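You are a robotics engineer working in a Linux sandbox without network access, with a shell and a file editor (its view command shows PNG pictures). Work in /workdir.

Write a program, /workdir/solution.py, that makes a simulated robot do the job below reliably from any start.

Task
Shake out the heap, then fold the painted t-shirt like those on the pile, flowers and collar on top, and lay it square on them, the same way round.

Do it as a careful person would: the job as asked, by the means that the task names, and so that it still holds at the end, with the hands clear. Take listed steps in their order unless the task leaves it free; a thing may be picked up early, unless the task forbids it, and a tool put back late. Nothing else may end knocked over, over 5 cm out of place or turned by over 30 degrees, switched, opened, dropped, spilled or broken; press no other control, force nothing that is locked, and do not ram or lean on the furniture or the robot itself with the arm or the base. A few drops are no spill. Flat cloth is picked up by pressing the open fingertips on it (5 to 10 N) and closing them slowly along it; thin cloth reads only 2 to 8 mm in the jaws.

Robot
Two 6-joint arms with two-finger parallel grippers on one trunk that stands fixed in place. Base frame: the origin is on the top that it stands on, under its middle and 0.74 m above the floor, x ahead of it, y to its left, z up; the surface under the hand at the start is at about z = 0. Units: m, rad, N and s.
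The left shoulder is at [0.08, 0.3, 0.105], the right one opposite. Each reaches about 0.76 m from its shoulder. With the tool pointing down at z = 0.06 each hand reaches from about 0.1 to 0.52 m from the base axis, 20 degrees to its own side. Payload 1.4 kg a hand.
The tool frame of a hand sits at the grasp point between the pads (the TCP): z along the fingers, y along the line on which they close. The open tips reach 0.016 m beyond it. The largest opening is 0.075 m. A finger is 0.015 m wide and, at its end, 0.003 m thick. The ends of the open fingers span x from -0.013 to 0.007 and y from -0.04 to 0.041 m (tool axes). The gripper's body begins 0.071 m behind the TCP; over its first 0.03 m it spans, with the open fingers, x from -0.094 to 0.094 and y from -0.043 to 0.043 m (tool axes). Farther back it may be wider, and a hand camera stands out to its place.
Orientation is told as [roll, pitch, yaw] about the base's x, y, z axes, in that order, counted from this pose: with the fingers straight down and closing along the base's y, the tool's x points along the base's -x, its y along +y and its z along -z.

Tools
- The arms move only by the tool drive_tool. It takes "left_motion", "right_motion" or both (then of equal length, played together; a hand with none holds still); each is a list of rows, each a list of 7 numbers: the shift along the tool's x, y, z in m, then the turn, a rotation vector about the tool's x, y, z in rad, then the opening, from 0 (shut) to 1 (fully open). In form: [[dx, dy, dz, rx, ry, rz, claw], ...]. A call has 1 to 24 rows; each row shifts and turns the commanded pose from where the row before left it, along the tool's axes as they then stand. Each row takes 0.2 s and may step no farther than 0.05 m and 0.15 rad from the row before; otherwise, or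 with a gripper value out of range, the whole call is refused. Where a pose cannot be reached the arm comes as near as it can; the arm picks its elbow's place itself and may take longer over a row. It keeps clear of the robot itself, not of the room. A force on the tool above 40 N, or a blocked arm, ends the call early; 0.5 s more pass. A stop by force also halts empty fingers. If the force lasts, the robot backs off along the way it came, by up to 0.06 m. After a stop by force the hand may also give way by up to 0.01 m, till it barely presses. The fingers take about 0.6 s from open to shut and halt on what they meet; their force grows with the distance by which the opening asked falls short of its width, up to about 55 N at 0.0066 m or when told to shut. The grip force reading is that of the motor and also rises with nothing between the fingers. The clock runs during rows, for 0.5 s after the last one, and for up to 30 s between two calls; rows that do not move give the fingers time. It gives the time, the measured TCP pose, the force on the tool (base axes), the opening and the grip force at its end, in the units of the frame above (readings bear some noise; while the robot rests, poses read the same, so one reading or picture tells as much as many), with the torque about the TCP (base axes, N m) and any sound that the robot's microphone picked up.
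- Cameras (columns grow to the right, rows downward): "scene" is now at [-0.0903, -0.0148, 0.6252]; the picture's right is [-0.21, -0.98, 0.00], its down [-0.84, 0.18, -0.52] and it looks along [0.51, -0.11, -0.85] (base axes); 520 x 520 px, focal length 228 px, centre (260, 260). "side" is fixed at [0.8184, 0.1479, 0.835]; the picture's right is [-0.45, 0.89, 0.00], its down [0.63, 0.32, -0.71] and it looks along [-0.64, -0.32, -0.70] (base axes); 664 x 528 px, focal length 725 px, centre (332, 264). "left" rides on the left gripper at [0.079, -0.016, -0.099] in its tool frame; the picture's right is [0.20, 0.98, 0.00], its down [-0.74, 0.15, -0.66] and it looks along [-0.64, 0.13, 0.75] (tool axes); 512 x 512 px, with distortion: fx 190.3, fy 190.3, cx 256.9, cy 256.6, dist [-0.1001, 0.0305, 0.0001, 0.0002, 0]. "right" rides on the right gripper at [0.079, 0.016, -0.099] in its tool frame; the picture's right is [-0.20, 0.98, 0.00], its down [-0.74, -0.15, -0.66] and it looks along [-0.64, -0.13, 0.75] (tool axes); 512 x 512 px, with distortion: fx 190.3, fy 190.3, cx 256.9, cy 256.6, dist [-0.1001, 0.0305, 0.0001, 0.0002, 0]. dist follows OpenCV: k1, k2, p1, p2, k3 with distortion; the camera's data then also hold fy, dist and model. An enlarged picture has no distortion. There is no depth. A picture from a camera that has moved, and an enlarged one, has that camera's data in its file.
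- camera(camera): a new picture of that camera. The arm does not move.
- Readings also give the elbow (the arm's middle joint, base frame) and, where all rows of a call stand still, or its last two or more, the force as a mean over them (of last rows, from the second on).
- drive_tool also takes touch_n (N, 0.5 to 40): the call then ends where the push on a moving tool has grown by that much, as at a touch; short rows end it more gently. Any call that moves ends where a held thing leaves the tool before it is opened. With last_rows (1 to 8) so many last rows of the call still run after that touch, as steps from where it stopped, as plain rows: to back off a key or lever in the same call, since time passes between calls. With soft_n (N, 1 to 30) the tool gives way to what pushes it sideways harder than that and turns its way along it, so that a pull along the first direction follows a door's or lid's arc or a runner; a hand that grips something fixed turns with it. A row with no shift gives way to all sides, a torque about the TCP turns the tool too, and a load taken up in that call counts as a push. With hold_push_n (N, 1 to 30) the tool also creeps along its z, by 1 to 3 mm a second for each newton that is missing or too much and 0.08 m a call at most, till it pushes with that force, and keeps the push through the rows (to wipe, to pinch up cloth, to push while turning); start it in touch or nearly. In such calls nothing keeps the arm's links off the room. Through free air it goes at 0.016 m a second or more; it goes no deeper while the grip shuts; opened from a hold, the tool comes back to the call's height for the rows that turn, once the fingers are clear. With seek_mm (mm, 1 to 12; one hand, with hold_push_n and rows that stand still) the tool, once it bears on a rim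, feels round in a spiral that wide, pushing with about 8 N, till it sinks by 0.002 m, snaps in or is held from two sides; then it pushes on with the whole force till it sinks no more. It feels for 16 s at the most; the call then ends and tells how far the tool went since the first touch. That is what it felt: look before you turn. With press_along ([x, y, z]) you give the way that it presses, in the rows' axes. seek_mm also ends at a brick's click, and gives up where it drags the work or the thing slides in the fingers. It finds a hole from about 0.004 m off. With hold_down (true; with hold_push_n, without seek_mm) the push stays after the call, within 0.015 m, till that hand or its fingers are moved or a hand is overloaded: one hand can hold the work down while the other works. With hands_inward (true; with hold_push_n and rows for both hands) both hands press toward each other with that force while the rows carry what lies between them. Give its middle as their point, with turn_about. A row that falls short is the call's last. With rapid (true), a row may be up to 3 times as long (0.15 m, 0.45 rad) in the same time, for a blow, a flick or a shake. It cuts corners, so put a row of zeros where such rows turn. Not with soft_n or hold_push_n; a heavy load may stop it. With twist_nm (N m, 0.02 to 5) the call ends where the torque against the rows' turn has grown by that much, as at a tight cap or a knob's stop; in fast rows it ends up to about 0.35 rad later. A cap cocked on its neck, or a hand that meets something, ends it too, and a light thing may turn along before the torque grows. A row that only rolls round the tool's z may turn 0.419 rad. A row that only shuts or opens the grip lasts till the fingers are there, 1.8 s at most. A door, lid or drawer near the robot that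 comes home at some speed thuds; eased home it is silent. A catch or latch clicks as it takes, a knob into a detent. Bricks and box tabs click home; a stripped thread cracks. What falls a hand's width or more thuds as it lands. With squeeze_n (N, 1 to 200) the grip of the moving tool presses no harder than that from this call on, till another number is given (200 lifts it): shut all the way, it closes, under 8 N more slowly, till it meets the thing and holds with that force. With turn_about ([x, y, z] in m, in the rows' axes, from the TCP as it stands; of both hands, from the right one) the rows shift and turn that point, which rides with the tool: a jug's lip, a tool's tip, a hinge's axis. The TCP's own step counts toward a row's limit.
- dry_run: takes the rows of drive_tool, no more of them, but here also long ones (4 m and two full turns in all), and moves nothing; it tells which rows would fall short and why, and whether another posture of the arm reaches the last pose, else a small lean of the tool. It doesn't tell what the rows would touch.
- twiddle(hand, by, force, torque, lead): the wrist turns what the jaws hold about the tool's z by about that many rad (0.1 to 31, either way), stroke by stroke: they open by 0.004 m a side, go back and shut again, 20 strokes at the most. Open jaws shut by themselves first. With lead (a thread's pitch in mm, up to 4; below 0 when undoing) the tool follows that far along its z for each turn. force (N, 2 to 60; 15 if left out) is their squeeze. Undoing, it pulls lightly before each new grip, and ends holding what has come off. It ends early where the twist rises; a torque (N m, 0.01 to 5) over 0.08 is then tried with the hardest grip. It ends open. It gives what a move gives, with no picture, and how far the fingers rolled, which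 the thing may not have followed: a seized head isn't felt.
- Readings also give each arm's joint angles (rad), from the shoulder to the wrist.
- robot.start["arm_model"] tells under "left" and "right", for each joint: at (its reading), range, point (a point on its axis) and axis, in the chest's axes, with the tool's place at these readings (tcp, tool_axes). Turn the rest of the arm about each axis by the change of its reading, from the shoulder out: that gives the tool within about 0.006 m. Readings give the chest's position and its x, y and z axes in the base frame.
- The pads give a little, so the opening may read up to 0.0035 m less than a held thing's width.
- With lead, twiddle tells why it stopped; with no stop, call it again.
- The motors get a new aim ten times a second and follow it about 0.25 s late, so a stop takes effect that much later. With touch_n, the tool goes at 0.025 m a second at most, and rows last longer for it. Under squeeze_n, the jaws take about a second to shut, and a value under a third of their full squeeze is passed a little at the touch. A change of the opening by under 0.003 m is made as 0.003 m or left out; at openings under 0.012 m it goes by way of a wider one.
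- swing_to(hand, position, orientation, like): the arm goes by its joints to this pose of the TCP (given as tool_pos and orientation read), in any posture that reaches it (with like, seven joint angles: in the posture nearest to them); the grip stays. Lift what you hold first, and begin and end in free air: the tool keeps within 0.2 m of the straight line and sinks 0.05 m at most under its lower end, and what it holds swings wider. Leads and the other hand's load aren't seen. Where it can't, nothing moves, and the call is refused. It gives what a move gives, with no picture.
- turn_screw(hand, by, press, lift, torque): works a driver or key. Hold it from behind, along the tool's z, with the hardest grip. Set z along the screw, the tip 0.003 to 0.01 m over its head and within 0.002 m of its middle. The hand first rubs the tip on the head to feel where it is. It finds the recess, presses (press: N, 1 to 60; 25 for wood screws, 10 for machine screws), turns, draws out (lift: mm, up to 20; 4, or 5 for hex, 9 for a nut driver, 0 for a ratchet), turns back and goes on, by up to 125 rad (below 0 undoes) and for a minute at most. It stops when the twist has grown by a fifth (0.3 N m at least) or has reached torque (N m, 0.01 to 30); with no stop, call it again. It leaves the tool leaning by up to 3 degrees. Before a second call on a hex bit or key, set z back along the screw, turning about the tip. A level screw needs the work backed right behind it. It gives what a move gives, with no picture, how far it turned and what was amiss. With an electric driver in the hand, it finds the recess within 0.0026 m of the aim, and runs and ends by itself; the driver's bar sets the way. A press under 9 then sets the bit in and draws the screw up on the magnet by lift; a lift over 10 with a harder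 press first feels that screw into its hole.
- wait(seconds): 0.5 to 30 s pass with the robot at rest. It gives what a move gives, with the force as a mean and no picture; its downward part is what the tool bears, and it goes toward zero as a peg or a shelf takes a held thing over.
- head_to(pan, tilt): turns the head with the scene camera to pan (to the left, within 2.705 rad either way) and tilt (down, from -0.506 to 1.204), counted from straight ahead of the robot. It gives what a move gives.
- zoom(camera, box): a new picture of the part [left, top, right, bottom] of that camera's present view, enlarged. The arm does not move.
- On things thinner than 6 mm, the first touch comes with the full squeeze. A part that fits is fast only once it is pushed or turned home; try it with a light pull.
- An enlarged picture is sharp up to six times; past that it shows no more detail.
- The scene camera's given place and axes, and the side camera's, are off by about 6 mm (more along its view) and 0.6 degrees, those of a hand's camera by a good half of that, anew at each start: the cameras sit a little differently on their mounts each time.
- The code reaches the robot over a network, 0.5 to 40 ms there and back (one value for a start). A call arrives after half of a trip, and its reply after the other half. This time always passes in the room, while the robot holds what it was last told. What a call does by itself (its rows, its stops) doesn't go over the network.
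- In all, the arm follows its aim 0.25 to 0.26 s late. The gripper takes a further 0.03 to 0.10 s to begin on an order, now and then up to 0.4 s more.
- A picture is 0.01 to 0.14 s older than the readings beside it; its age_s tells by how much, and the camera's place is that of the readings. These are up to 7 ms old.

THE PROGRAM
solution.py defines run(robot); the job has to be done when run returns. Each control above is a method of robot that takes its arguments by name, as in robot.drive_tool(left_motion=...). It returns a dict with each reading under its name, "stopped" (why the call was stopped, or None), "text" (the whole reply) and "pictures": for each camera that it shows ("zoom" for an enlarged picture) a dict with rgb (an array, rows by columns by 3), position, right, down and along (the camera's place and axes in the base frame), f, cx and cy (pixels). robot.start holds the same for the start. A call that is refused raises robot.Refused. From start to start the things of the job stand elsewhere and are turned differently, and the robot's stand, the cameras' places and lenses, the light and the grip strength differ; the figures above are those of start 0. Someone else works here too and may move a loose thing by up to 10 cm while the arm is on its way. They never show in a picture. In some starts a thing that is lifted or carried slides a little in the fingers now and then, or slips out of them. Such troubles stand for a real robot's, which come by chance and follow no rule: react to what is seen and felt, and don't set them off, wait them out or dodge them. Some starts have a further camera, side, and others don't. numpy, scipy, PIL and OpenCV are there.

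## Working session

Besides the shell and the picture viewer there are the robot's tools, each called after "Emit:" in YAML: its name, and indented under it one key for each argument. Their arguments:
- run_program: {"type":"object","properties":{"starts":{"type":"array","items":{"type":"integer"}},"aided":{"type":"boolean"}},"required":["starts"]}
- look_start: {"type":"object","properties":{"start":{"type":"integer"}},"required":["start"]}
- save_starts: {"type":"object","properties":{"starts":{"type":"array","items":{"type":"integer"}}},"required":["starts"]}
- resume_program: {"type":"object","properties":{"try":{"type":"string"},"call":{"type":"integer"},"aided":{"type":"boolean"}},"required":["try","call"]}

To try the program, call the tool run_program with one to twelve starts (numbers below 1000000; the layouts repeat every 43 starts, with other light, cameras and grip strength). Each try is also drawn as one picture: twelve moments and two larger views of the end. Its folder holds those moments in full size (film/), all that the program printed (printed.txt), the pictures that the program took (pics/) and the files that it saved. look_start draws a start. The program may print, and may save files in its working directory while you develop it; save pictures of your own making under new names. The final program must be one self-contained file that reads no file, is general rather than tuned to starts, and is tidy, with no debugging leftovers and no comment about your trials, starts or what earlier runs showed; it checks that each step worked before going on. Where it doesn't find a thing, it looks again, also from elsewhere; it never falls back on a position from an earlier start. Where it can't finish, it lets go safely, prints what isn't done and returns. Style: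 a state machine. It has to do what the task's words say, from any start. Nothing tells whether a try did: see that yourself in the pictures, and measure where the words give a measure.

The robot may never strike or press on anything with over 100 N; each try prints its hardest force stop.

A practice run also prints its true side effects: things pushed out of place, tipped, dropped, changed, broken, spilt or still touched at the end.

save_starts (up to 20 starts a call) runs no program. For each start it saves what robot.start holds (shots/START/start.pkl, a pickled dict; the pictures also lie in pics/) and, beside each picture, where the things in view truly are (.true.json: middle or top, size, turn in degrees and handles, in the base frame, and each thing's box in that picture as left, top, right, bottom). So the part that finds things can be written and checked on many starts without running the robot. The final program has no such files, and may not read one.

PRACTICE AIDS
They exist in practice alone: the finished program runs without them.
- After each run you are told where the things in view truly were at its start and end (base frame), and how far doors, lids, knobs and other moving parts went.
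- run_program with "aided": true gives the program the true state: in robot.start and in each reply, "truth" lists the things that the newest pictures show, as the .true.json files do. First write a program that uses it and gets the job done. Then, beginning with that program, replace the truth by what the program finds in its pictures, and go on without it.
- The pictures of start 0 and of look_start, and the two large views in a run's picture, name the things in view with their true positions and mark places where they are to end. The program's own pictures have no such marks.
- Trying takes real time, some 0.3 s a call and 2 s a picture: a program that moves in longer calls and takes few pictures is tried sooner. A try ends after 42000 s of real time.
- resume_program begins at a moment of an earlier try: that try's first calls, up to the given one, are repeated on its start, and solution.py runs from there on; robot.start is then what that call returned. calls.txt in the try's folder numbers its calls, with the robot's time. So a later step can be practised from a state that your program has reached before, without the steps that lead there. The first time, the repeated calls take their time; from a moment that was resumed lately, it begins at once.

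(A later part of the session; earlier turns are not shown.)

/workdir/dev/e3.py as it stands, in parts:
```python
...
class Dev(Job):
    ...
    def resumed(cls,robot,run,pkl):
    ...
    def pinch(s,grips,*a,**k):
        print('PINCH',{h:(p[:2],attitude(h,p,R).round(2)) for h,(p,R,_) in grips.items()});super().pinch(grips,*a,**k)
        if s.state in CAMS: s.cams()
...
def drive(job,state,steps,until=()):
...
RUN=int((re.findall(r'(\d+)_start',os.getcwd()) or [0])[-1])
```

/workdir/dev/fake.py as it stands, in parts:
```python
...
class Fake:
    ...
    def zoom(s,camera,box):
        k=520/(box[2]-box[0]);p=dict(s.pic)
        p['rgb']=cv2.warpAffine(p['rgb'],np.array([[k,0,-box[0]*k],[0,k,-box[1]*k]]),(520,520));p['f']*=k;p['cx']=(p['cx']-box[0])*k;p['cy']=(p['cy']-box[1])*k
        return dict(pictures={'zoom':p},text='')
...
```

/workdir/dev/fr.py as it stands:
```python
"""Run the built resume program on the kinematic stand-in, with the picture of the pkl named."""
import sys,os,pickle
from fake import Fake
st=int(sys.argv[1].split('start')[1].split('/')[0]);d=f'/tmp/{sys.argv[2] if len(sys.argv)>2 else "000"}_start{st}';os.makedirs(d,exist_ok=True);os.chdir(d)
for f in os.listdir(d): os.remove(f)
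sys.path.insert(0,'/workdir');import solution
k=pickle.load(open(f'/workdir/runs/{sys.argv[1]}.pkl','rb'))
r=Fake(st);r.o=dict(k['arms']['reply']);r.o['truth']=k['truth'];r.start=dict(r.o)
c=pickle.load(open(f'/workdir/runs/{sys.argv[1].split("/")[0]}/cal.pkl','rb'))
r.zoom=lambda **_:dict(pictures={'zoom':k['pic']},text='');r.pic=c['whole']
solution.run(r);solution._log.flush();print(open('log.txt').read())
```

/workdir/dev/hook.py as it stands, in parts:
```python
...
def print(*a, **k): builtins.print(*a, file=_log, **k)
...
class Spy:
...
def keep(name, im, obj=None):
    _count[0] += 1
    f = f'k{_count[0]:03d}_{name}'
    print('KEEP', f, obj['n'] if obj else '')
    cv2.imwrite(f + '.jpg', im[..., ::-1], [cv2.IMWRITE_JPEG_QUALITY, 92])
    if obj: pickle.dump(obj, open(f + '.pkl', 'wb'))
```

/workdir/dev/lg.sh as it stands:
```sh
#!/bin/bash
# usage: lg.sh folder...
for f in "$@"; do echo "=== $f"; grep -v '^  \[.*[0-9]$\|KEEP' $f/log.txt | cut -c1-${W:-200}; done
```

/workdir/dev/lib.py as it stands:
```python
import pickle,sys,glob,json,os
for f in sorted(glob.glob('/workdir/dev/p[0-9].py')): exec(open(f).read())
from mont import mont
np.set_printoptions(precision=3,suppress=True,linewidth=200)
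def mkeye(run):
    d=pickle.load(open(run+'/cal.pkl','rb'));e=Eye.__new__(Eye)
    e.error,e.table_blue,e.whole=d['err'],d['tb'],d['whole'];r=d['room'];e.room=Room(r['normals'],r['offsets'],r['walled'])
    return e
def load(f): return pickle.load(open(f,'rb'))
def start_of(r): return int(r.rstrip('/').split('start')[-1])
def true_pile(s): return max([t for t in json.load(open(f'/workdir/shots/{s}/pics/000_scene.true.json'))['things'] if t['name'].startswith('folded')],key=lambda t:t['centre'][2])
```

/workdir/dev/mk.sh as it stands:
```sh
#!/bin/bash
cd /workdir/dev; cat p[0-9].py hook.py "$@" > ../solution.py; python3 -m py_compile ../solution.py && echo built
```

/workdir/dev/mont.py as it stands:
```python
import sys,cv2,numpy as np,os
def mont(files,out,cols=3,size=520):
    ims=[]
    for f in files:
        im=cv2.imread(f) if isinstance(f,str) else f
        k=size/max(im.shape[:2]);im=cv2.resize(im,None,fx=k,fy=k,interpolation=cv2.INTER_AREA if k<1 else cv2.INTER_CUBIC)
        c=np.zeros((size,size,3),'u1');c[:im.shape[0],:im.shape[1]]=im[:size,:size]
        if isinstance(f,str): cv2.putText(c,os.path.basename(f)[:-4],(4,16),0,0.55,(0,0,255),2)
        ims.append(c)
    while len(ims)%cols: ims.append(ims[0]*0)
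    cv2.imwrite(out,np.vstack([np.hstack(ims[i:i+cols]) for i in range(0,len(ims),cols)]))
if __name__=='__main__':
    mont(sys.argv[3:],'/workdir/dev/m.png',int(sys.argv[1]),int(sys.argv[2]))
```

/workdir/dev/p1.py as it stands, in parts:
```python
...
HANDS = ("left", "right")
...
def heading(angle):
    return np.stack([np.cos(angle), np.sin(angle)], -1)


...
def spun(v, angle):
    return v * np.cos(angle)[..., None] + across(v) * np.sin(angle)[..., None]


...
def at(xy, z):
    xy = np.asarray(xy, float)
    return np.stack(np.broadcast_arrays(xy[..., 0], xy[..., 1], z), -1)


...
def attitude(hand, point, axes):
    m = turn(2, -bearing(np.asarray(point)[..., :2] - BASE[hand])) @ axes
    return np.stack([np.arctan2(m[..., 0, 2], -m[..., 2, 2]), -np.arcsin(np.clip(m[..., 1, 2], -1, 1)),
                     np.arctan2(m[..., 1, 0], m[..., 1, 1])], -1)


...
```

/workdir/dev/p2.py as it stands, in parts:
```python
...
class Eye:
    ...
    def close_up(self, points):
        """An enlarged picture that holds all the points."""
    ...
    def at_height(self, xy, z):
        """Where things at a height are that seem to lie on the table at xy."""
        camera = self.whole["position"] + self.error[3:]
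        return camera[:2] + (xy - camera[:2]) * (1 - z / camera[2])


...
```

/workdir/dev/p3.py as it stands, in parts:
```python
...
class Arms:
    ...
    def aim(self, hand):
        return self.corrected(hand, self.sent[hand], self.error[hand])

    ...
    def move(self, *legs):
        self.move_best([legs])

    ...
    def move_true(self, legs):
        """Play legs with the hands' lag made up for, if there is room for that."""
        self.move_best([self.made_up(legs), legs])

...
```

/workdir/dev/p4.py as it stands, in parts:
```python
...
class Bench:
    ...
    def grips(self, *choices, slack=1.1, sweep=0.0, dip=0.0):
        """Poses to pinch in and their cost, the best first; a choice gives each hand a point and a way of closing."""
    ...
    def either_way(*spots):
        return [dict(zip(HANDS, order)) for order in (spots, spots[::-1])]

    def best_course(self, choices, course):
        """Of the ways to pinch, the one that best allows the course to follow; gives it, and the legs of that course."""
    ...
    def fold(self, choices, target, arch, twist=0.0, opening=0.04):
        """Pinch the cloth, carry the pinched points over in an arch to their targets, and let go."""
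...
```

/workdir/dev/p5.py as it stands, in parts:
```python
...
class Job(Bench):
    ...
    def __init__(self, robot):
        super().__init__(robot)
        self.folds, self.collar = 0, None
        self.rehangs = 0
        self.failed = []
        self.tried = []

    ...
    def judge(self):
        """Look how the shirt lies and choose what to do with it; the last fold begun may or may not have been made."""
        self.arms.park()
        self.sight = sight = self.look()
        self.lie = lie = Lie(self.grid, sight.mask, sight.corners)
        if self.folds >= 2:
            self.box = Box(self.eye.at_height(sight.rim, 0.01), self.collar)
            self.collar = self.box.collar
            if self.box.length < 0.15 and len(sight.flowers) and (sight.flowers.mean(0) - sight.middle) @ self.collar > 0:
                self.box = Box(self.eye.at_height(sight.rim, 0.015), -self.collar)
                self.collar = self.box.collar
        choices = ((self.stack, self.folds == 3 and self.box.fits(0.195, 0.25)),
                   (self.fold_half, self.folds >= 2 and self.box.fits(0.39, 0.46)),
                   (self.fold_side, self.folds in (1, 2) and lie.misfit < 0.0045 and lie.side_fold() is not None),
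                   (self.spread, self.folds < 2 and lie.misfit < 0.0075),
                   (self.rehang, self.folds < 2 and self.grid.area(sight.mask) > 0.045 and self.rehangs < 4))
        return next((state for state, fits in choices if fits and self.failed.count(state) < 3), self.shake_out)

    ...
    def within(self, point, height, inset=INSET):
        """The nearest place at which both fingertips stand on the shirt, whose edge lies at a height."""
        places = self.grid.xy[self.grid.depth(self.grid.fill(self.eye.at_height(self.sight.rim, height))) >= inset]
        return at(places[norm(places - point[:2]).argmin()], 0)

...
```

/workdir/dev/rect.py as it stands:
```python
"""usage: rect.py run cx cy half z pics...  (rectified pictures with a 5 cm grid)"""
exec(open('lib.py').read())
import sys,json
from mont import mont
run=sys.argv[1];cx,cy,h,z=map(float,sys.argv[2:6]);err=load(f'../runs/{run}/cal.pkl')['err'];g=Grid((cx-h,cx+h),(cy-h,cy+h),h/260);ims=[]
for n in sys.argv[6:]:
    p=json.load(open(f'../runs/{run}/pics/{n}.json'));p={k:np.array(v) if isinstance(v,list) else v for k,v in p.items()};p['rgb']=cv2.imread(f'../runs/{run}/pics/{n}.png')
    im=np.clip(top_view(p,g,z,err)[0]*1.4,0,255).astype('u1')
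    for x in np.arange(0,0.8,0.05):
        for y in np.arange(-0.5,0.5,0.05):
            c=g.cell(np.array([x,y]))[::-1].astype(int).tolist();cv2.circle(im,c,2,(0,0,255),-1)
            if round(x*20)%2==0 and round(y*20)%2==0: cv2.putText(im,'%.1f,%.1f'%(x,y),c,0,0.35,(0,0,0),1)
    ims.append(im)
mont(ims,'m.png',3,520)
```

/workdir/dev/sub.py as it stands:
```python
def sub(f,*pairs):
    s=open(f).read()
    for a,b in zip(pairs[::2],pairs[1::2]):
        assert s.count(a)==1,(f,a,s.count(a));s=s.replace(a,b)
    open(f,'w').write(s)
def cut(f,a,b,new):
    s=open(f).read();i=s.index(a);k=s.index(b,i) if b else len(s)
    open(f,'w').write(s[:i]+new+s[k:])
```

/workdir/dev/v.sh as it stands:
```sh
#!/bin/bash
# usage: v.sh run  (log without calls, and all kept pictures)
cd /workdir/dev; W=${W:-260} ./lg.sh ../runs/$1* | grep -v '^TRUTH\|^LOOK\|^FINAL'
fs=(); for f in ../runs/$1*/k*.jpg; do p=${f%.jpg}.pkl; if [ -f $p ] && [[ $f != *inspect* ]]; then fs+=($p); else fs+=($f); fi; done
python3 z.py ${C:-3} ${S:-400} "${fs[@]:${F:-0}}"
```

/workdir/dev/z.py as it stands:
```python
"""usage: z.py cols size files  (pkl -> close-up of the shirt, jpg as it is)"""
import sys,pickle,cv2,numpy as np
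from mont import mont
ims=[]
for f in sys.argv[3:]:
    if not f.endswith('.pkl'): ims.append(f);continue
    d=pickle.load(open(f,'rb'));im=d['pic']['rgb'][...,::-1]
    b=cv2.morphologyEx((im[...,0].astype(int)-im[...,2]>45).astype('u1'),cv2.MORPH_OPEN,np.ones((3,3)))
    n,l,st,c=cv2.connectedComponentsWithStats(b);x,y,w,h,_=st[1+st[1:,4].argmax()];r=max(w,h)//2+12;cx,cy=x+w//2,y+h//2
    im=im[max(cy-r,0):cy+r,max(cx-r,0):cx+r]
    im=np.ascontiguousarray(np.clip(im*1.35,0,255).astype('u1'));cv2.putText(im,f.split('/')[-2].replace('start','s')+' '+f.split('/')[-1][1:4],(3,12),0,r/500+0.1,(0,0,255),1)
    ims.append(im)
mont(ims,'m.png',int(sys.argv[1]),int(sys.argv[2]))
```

```bash
cd /workdir/dev && F=1 ./v.sh 044; grep "KEEP\|TRUTH\|drive_tool" ../runs/044*/log.txt | cut -c1-170 | tail -8;  python3 rect.py 044_start21 0.38 -0.11 0.17 0.015 $(ls ../runs/044*/pics | grep zoom.png | tail -2 | sed 's/.png//')
```

```text
=== ../runs/044_start21
STATE judge call 144 t 0 wall 2
BOX [0.294 0.02 ] 29.0 [0.184 0.42  0.922]
STATE fold_half call 145 t 0 wall 4
  course 3.2 5.2 0.0 [[-0.3, -0.1, 0.3], [0.6, -0.1, -0.1]]
  course 7.7 3.4 0.0 [[-0.1, -0.1, 1.0], [0.5, -0.7, -0.8]]
PINCH {'left': (array([0.243, 0.226]), array([-0.3 , -0.1 ,  0.31])), 'right': (array([0.157, 0.166]), array([ 0.62, -0.1 , -0.13]))}
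ATT [array([ 0.4,  0.3, -0.4]), array([ 0.1, -0.9, -0.9])]
STATE judge call 153 t 252.1 wall 103
BOX [ 0.378 -0.097] 201.0 [0.215 0.22  0.895]
  [149 drive_tool wall 12 dt 1.5 t 244.9] L [0.2404, 0.217, 0.0411] F[-3.6, 1.3, -1.1] w 0.0041 R [0.1648, 0.159, 0.0321] F[1.0, -1.2, -1.3] w 0.0022
  [150 drive_tool wall 30 dt 4.6 t 249.5] L [0.4006, -0.0597, 0.1198] F[-2.1, 3.0, -0.5] w 0.0037 R [0.3161, -0.1297, 0.1033] F[-4.2, 1.0, -1.0] w 0.0019
  [151 drive_tool wall 7 dt 0.9 t 250.4] L [0.4202, -0.0922, 0.0996] F[-6.2, 5.3, -2.1] w 0.0037 R [0.3278, -0.1647, 0.0921] F[2.0, -0.7, 0.0] w 0.0019
KEEP k002_near 
  [153 drive_tool wall 11 dt 1.7 t 252.1] L [0.4228, -0.0941, 0.1035] F[-2.4, 1.2, -1.2] w 0.03 R [0.3276, -0.1671, 0.093] F[2.0, -0.3, 0.4] w 0.0296
  [154 drive_tool wall 2 dt 2.5 t 254.6] L [0.3582, 0.3239, 0.1769] F[2.5, 0.3, 2.0] w 0.03 R [0.5758, -0.2047, 0.1739] F[1.5, -0.1, 0.5] w 0.0296
TRUTH [[0.389, -0.145, 0.016], [0.355, -0.184, 0.007], [0.375, -0.138, 0.027], [0.382, -0.131, 0.017]] [0.434, -0.198, 0.002] 0.29 0.044
KEEP k003_judge 155
```

View /workdir/dev/m.png

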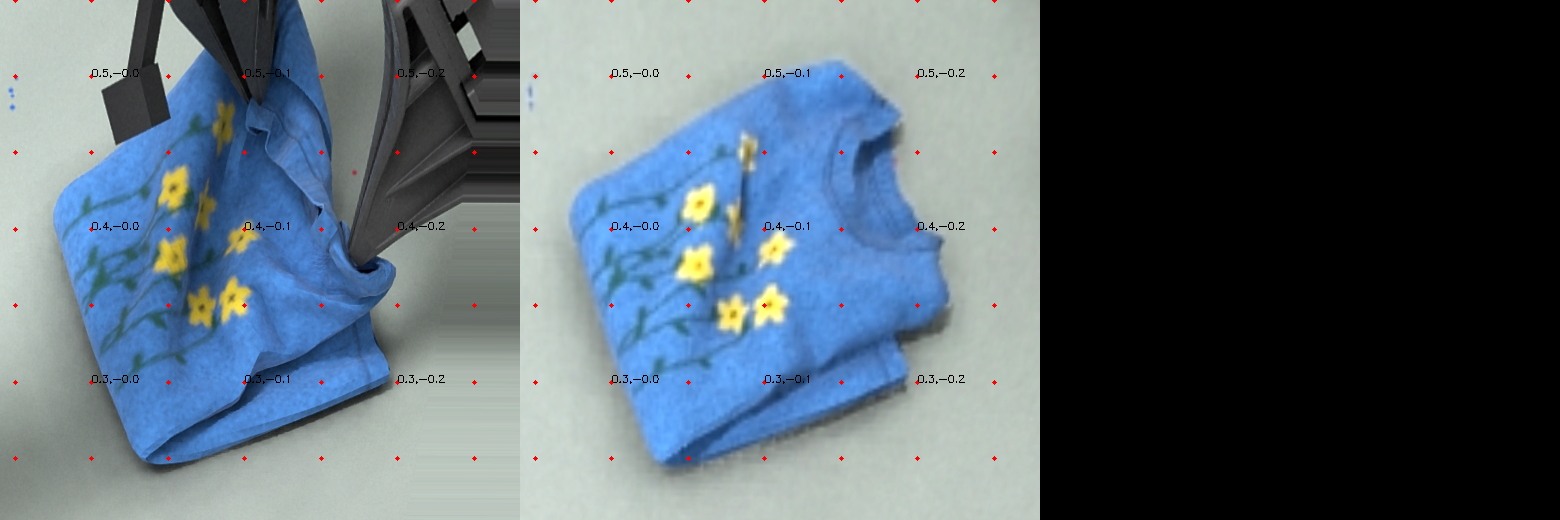

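```bash
cd /workdir/dev && ls ../runs/02[4-9]*/k*.jpg ../runs/03[0-2]*/k*.jpg | sed 's/..\/runs\///; s/_start21//' | tr '\n' ' '; python3 z.py 5 300 $(ls ../runs/02[4-9]*/k*.jpg ../runs/03[0-3]*/k*.jpg | grep -v "cams\|judge" | tail -20)
```

```text
024/k001_stack.jpg 026/k001_stack.jpg 026/k002_cams.jpg 026/k003_carry.jpg 026/k004_cams.jpg 026/k005_inspect.jpg 029/k001_fold_half.jpg 029/k002_cams.jpg 029/k003_cams.jpg 029/k004_stack.jpg 030/k001_fold_half.jpg 030/k002_cams.jpg 030/k003_cams.jpg 030/k004_stack.jpg 030/k005_cams.jpg 030/k006_carry.jpg 030/k007_cams.jpg 030/k008_inspect.jpg 031/k001_judge.jpg 031/k002_cams.jpg 031/k003_cams.jpg 031/k004_fold_half.jpg 031/k005_cams.jpg 031/k006_judge.jpg 032/k001_fold_half.jpg 032/k002_judge.jpg 
```

View /workdir/dev/m.png

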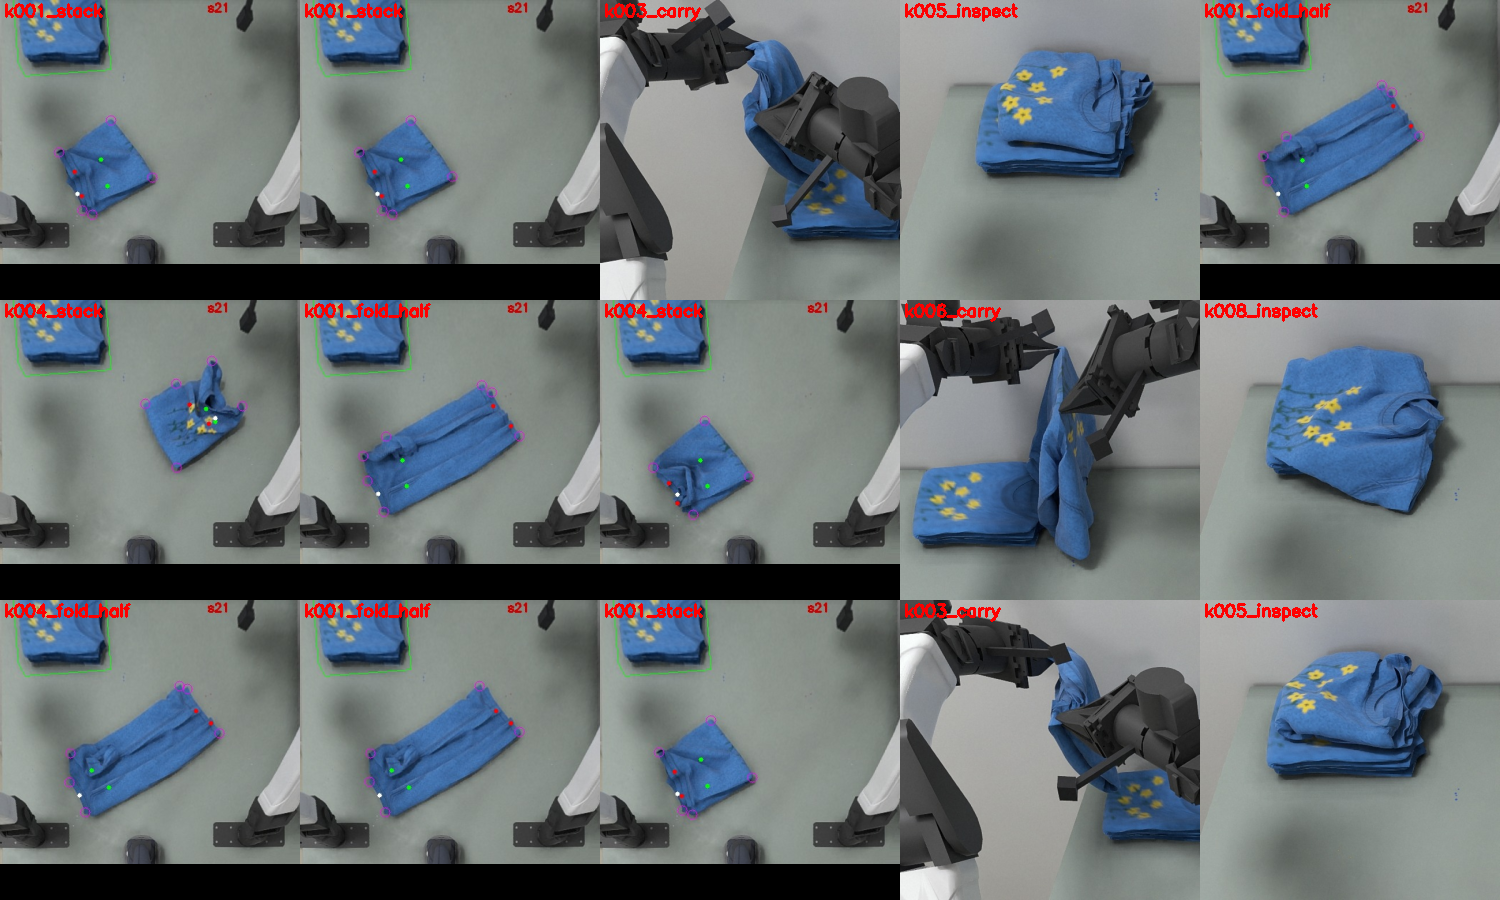

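```bash
cd /workdir/dev && cat > r.py <<'E'
CAMS=()
class T(Dev):
    def release(s,*h,**k):
        if s.state=='fold_half':
            print('ATT',[attitude(x,*s.arms.aim(x)).round(1) for x in h]);s.near()
        super().release(*h,**k)
    def near(s):
        keep('near',s.eye.close_up([at(s.box.frame.origin-0.1*s.collar,0.03)+[x,y,0] for x in(-.13,.13) for y in(-.13,.13)])['rgb'])
    def fold_half(self):
        frame, spots = self.box.frame, []
        rim = spun(self.eye.at_height(self.sight.rim, 0.003) - frame.origin, -frame.angle)
        for side in (-1, 1):
            x, y = max(rim[np.abs(side * rim[:, 0] - 0.055) < 0.03], key=lambda point: point[1])
            if RUN%2: spots.append((self.within(frame([side*self.box.width, self.box.length, 0]),0.007,0.013), spun(np.array([side, 1]), frame.angle)))
            else: spots.append((frame([x + side * 0.006, y - 0.009, 0]), spun(np.array([side, 0.6]), frame.angle)))
        def target(point):
            x, y = spun(point[:2] - frame.origin, -frame.angle)
            print('  xy',round(x,3),round(y,3))
            return frame([x+np.sign(x)*(0.01 if RUN%2 else 0.004), 0.045 - y, 0.055])
        self.folds = 3
        self.fold(self.grips(*self.either_way(*spots)), target, 0.6, opening=0.03)
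        return self.judge
def run(robot):
    job=T.resumed(Spy(robot),'038_start21','k004_judge')
    drive(job,job.judge,3,('stack',))
E
./mk.sh e3.py r.py; for r in 045 046; do python3 fr.py 038_start21/k004_judge $r | grep "course\|PINCH\|SETB\|Err\|xy" | cut -c1-200 | sort -u | head -9; done
```

```text
built
  course 0.7 2.7 0.0 [[0.0, -0.0, 0.5], [0.3, -0.1, -0.3]]
  course 2.6 2.9 0.056 [[-0.0, -0.2, 1.4], [0.5, -0.2, -0.4]]
  xy -0.055 0.182
  xy 0.08 0.188
PINCH {'left': (array([0.274, 0.224]), array([ 0.  , -0.  ,  0.47])), 'right': (array([0.158, 0.154]), array([ 0.3 , -0.08, -0.26]))}
  course 3.0 5.3 0.0 [[-0.1, -0.0, 0.2], [0.6, -0.1, -0.1]]
  course 4.4 6.0 0.014 [[0.0, -0.0, -1.7], [0.6, -0.2, -0.3]]
  course 7.7 3.0 0.0 [[0.0, -0.0, 1.0], [0.5, -0.7, -0.8]]
  xy -0.051 0.201
  xy 0.055 0.213
PINCH {'left': (array([0.24 , 0.234]), array([-0.1 , -0.02,  0.18])), 'right': (array([0.152, 0.172]), array([ 0.62, -0.09, -0.12]))}
```

Emit:
resume_program:
  try: "038_start21"
  call: 143
  aided: true

```text
start 21: the program ran to its end; ended at 255 s after 11 calls; force stops 0; side effects: none; picture: runs/045_start21/film.png
truly, at the start (base frame, m): painted t-shirt middle [0.194, 0.111, 0.028], its own corners (two of the hem, then the upper outer ends) [[0.147, 0.065, 0.002], [0.237, 0.048, 0.002], [0.276, 0.061, 0.001], [0.1, 0.112, 0.001]], the middle of its top edge [0.26, 0.188, 0.002], 20% lying open; folded blue t-shirt middle [0.613, 0.212, 0.031], turned -176.0 degrees; folded blue t-shirt middle [0.619, 0.207, 0.01], turned -178.0 degrees
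truly, at the end (base frame, m): painted t-shirt middle [0.353, -0.079, 0.017], its own corners (two of the hem, then the upper outer ends) [[0.393, -0.143, 0.019], [0.36, -0.184, 0.012], [0.352, -0.117, 0.016], [0.39, -0.04, 0.01]], the middle of its top edge [0.382, -0.136, 0.056], 26% lying open; folded blue t-shirt middle [0.617, 0.208, 0.031], turned -176.0 degrees; folded blue t-shirt middle [0.623, 0.204, 0.01], turned -179.0 degrees; teal painted ornament middle [0.522, -0.405, 0.59], turned 180.0 degrees; pink painted ornament middle [0.412, -0.405, 0.56], turned -110.0 degrees
```

Emit:
resume_program:
  try: "038_start21"
  call: 143
  aided: true

```text
start 21: the program ran to its end; ended at 255 s after 11 calls; force stops 0; side effects: none; picture: runs/046_start21/film.png
truly, at the start (base frame, m): painted t-shirt middle [0.194, 0.111, 0.028], its own corners (two of the hem, then the upper outer ends) [[0.147, 0.065, 0.002], [0.237, 0.048, 0.002], [0.276, 0.061, 0.001], [0.1, 0.112, 0.001]], the middle of its top edge [0.26, 0.188, 0.002], 20% lying open; folded blue t-shirt middle [0.613, 0.212, 0.031], turned -176.0 degrees; folded blue t-shirt middle [0.619, 0.207, 0.01], turned -178.0 degrees
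truly, at the end (base frame, m): painted t-shirt middle [0.355, -0.104, 0.016], its own corners (two of the hem, then the upper outer ends) [[0.393, -0.137, 0.018], [0.366, -0.179, 0.006], [0.364, -0.165, 0.012], [0.415, -0.018, 0.013]], the middle of its top edge [0.429, -0.197, 0.002], 28% lying open; folded blue t-shirt middle [0.617, 0.208, 0.031], turned -176.0 degrees; folded blue t-shirt middle [0.623, 0.204, 0.01], turned -179.0 degrees; teal painted ornament middle [0.522, -0.405, 0.59], turned 180.0 degrees; pink painted ornament middle [0.412, -0.405, 0.56], turned -110.0 degrees
```

```bash
cd /workdir/dev && cat > last2.sh <<'E'
#!/bin/bash
# usage: last2.sh cx cy half z n runs...   (the last n zooms of each run, rectified)
cd /workdir/dev; a="$1 $2 $3 $4"; n=$5; shift 5; fs=()
for r in "$@"; do d=$(basename ../runs/$r*); python3 rect.py $d $a $(ls ../runs/$d/pics | grep zoom.png | tail -$n | sed 's/.png//'); cp m.png /tmp/r_$r.png; fs+=(/tmp/r_$r.png); done
python3 - "${fs[@]}" <<'P'
import cv2,sys,numpy as np
ims=[cv2.imread(f) for f in sys.argv[1:]];t=[im[:520,520*i:520*i+520] for im in ims for i in range(3) if im[:520,520*i:520*i+520].any()]
from mont import mont
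mont(t,'m.png',4,390)
P
E
chmod +x last2.sh; for r in 045 046; do ./lg.sh ../runs/$r* | grep "ATT\|BOX\|SETB"; grep drive_tool ../runs/$r*/log.txt | grep -o "w 0.[0-9]*" | tr '\n' ' '; done; ./last2.sh 0.38 -0.11 0.17 0.015 2 045 046
```

```text
BOX [0.294 0.02 ] 29.0 [0.184 0.42  0.922]
ATT [array([0.4, 0. , 0. ]), array([ 0.4, -1. , -0.7])]
BOX [ 0.367 -0.079] 209.0 [0.213 0.219 0.865]
w 0.0303 w 0.0296 w 0.0303 w 0.0296 w 0.0041 w 0.003 w 0.0041 w 0.003 w 0.0041 w 0.003 w 0.0041 w 0.003 w 0.03 w 0.03 w 0.03 w 0.03 BOX [0.294 0.02 ] 29.0 [0.184 0.42  0.922]
ATT [array([ 0.4,  0.3, -0.4]), array([ 0.2, -0.9, -0.5])]
BOX [ 0.371 -0.108] 212.0 [0.193 0.233 0.863]
w 0.0303 w 0.0296 w 0.0303 w 0.0296 w 0.003 w 0.0037 w 0.003 w 0.0037 w 0.003 w 0.0033 w 0.003 w 0.0033 w 0.03 w 0.0303 w 0.03 w 0.0303 
```

View /workdir/dev/m.png

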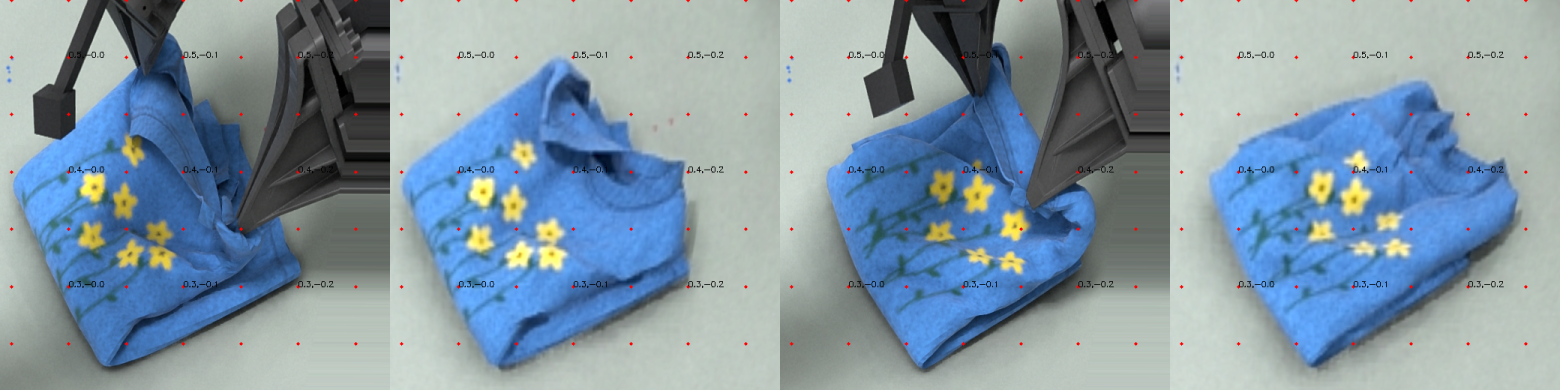

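```bash
cd /workdir/dev && cat > r.py <<'E'
CAMS=()
class T(Dev):
    def release(s,*h,**k):
        print('ATT',[attitude(x,*s.arms.aim(x)).round(1) for x in h]);s.near()
        super().release(*h,**k)
    def near(s):
        keep('near',s.eye.close_up([at(s.box.frame.origin,0.03)+[x,y,0] for x in(-.15,.15) for y in(-.15,.15)])['rgb'])
    def stack(self):
        box=self.box;frame=box.frame
        if box.length<0.113: return None
        spots=[(self.within(frame([side*box.width, box.length, 0]),0.005,0.016), spun(np.array([side, 1]), frame.angle)) for side in(-1,1)]
        back=4*box.length-0.41-0.02
        def course(grips):
            ways={}
            for hand,grip in grips.items():
                x,y=spun(grip.point[:2]-frame.origin,-frame.angle);x+=np.sign(x)*0.008
                chest=y+box.length-back/2;fold=-box.length-back/2
                ways[hand]=frame([(x,y,0.025),(x,y-0.04,0.11),(x,fold+0.08,0.85*chest),(x,fold-0.01,0.85*chest),(x,fold+0.45*chest,0.7*chest),(x,fold+0.8*chest,0.35*chest),(x,y-back,0.035)])
            print('WAYS',np.hstack(list(ways.values())))
            return ways,{hand:[grip.axes]*7 for hand,grip in grips.items()}
        grips,legs=self.best_course(self.grips(*self.either_way(*spots)),course)
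        self.pinch(grips,0.035)
        self.arms.move(*legs[:-1]);self.arms.move_true(legs[-1:])
        self.release(*HANDS,stroke=0.005*self.collar)
        return self.judge
def run(robot):
    job=T.resumed(Spy(robot),'042_start21','k005_judge')
    drive(job,job.judge,3)
E
python3 - <<'E'
from sub import *
sub('p5.py',"self.box.length < 0.15 and len(sight.flowers) and (sight.flowers.mean(0) - sight.middle) @ self.collar > 0","self.box.length < 0.15 and len(sight.flowers) and self.folds == 3 and self.collar @ self.strip > 0",
"        self.folds, self.collar = 0, None","        self.folds, self.collar, self.strip = 0, None, heading(np.pi / 2)")
E
./mk.sh e3.py r.py;  python3 fr.py 042_start21/k005_judge | grep -v '^  \[.*[0-9]$\|drive_tool' | cut -c1-200 | head -22
```

```text
built
STATE judge call 160 t 0 wall 3
TRUTH [[0.392, -0.137, 0.015], [0.364, -0.18, 0.006], [0.372, -0.17, 0.019], [0.396, -0.141, 0.012]] [0.428, -0.234, 0.002] 0.3 0.039
LOOK judge  area 0.046 pile [0.623 0.218] 184
KEEP k001_judge 161
BOX [ 0.375 -0.121] 209.0 [0.19  0.24  0.937]
STATE stack call 161 t 0 wall 3
WAYS [[ 0.359 -0.246  0.025  0.503 -0.174  0.025]
 [ 0.34  -0.211  0.11   0.484 -0.139  0.11 ]
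 [ 0.278 -0.1    0.167  0.419 -0.022  0.173]
 [ 0.234 -0.022  0.167  0.375  0.056  0.173]
 [ 0.282 -0.108  0.137  0.424 -0.032  0.143]
 [ 0.316 -0.168  0.069  0.459 -0.095  0.071]
 [ 0.335 -0.202  0.035  0.479 -0.13   0.035]]
  course 5.8 3.3 0.0 [[0.7, 0.2, 0.2], [0.1, -0.3, 1.8]]
WAYS [[ 0.503 -0.174  0.025  0.359 -0.246  0.025]
 [ 0.484 -0.139  0.11   0.34  -0.211  0.11 ]
 [ 0.419 -0.022  0.173  0.278 -0.1    0.167]
 [ 0.375  0.056  0.173  0.234 -0.022  0.167]
 [ 0.424 -0.032  0.143  0.282 -0.108  0.137]
 [ 0.459 -0.095  0.071  0.316 -0.168  0.069]
 [ 0.479 -0.13   0.035  0.335 -0.202  0.035]]
  course 7.8 1.7 0.0 [[0.8, 0.2, 0.2], [-0.2, -0.1, 0.6]]
```

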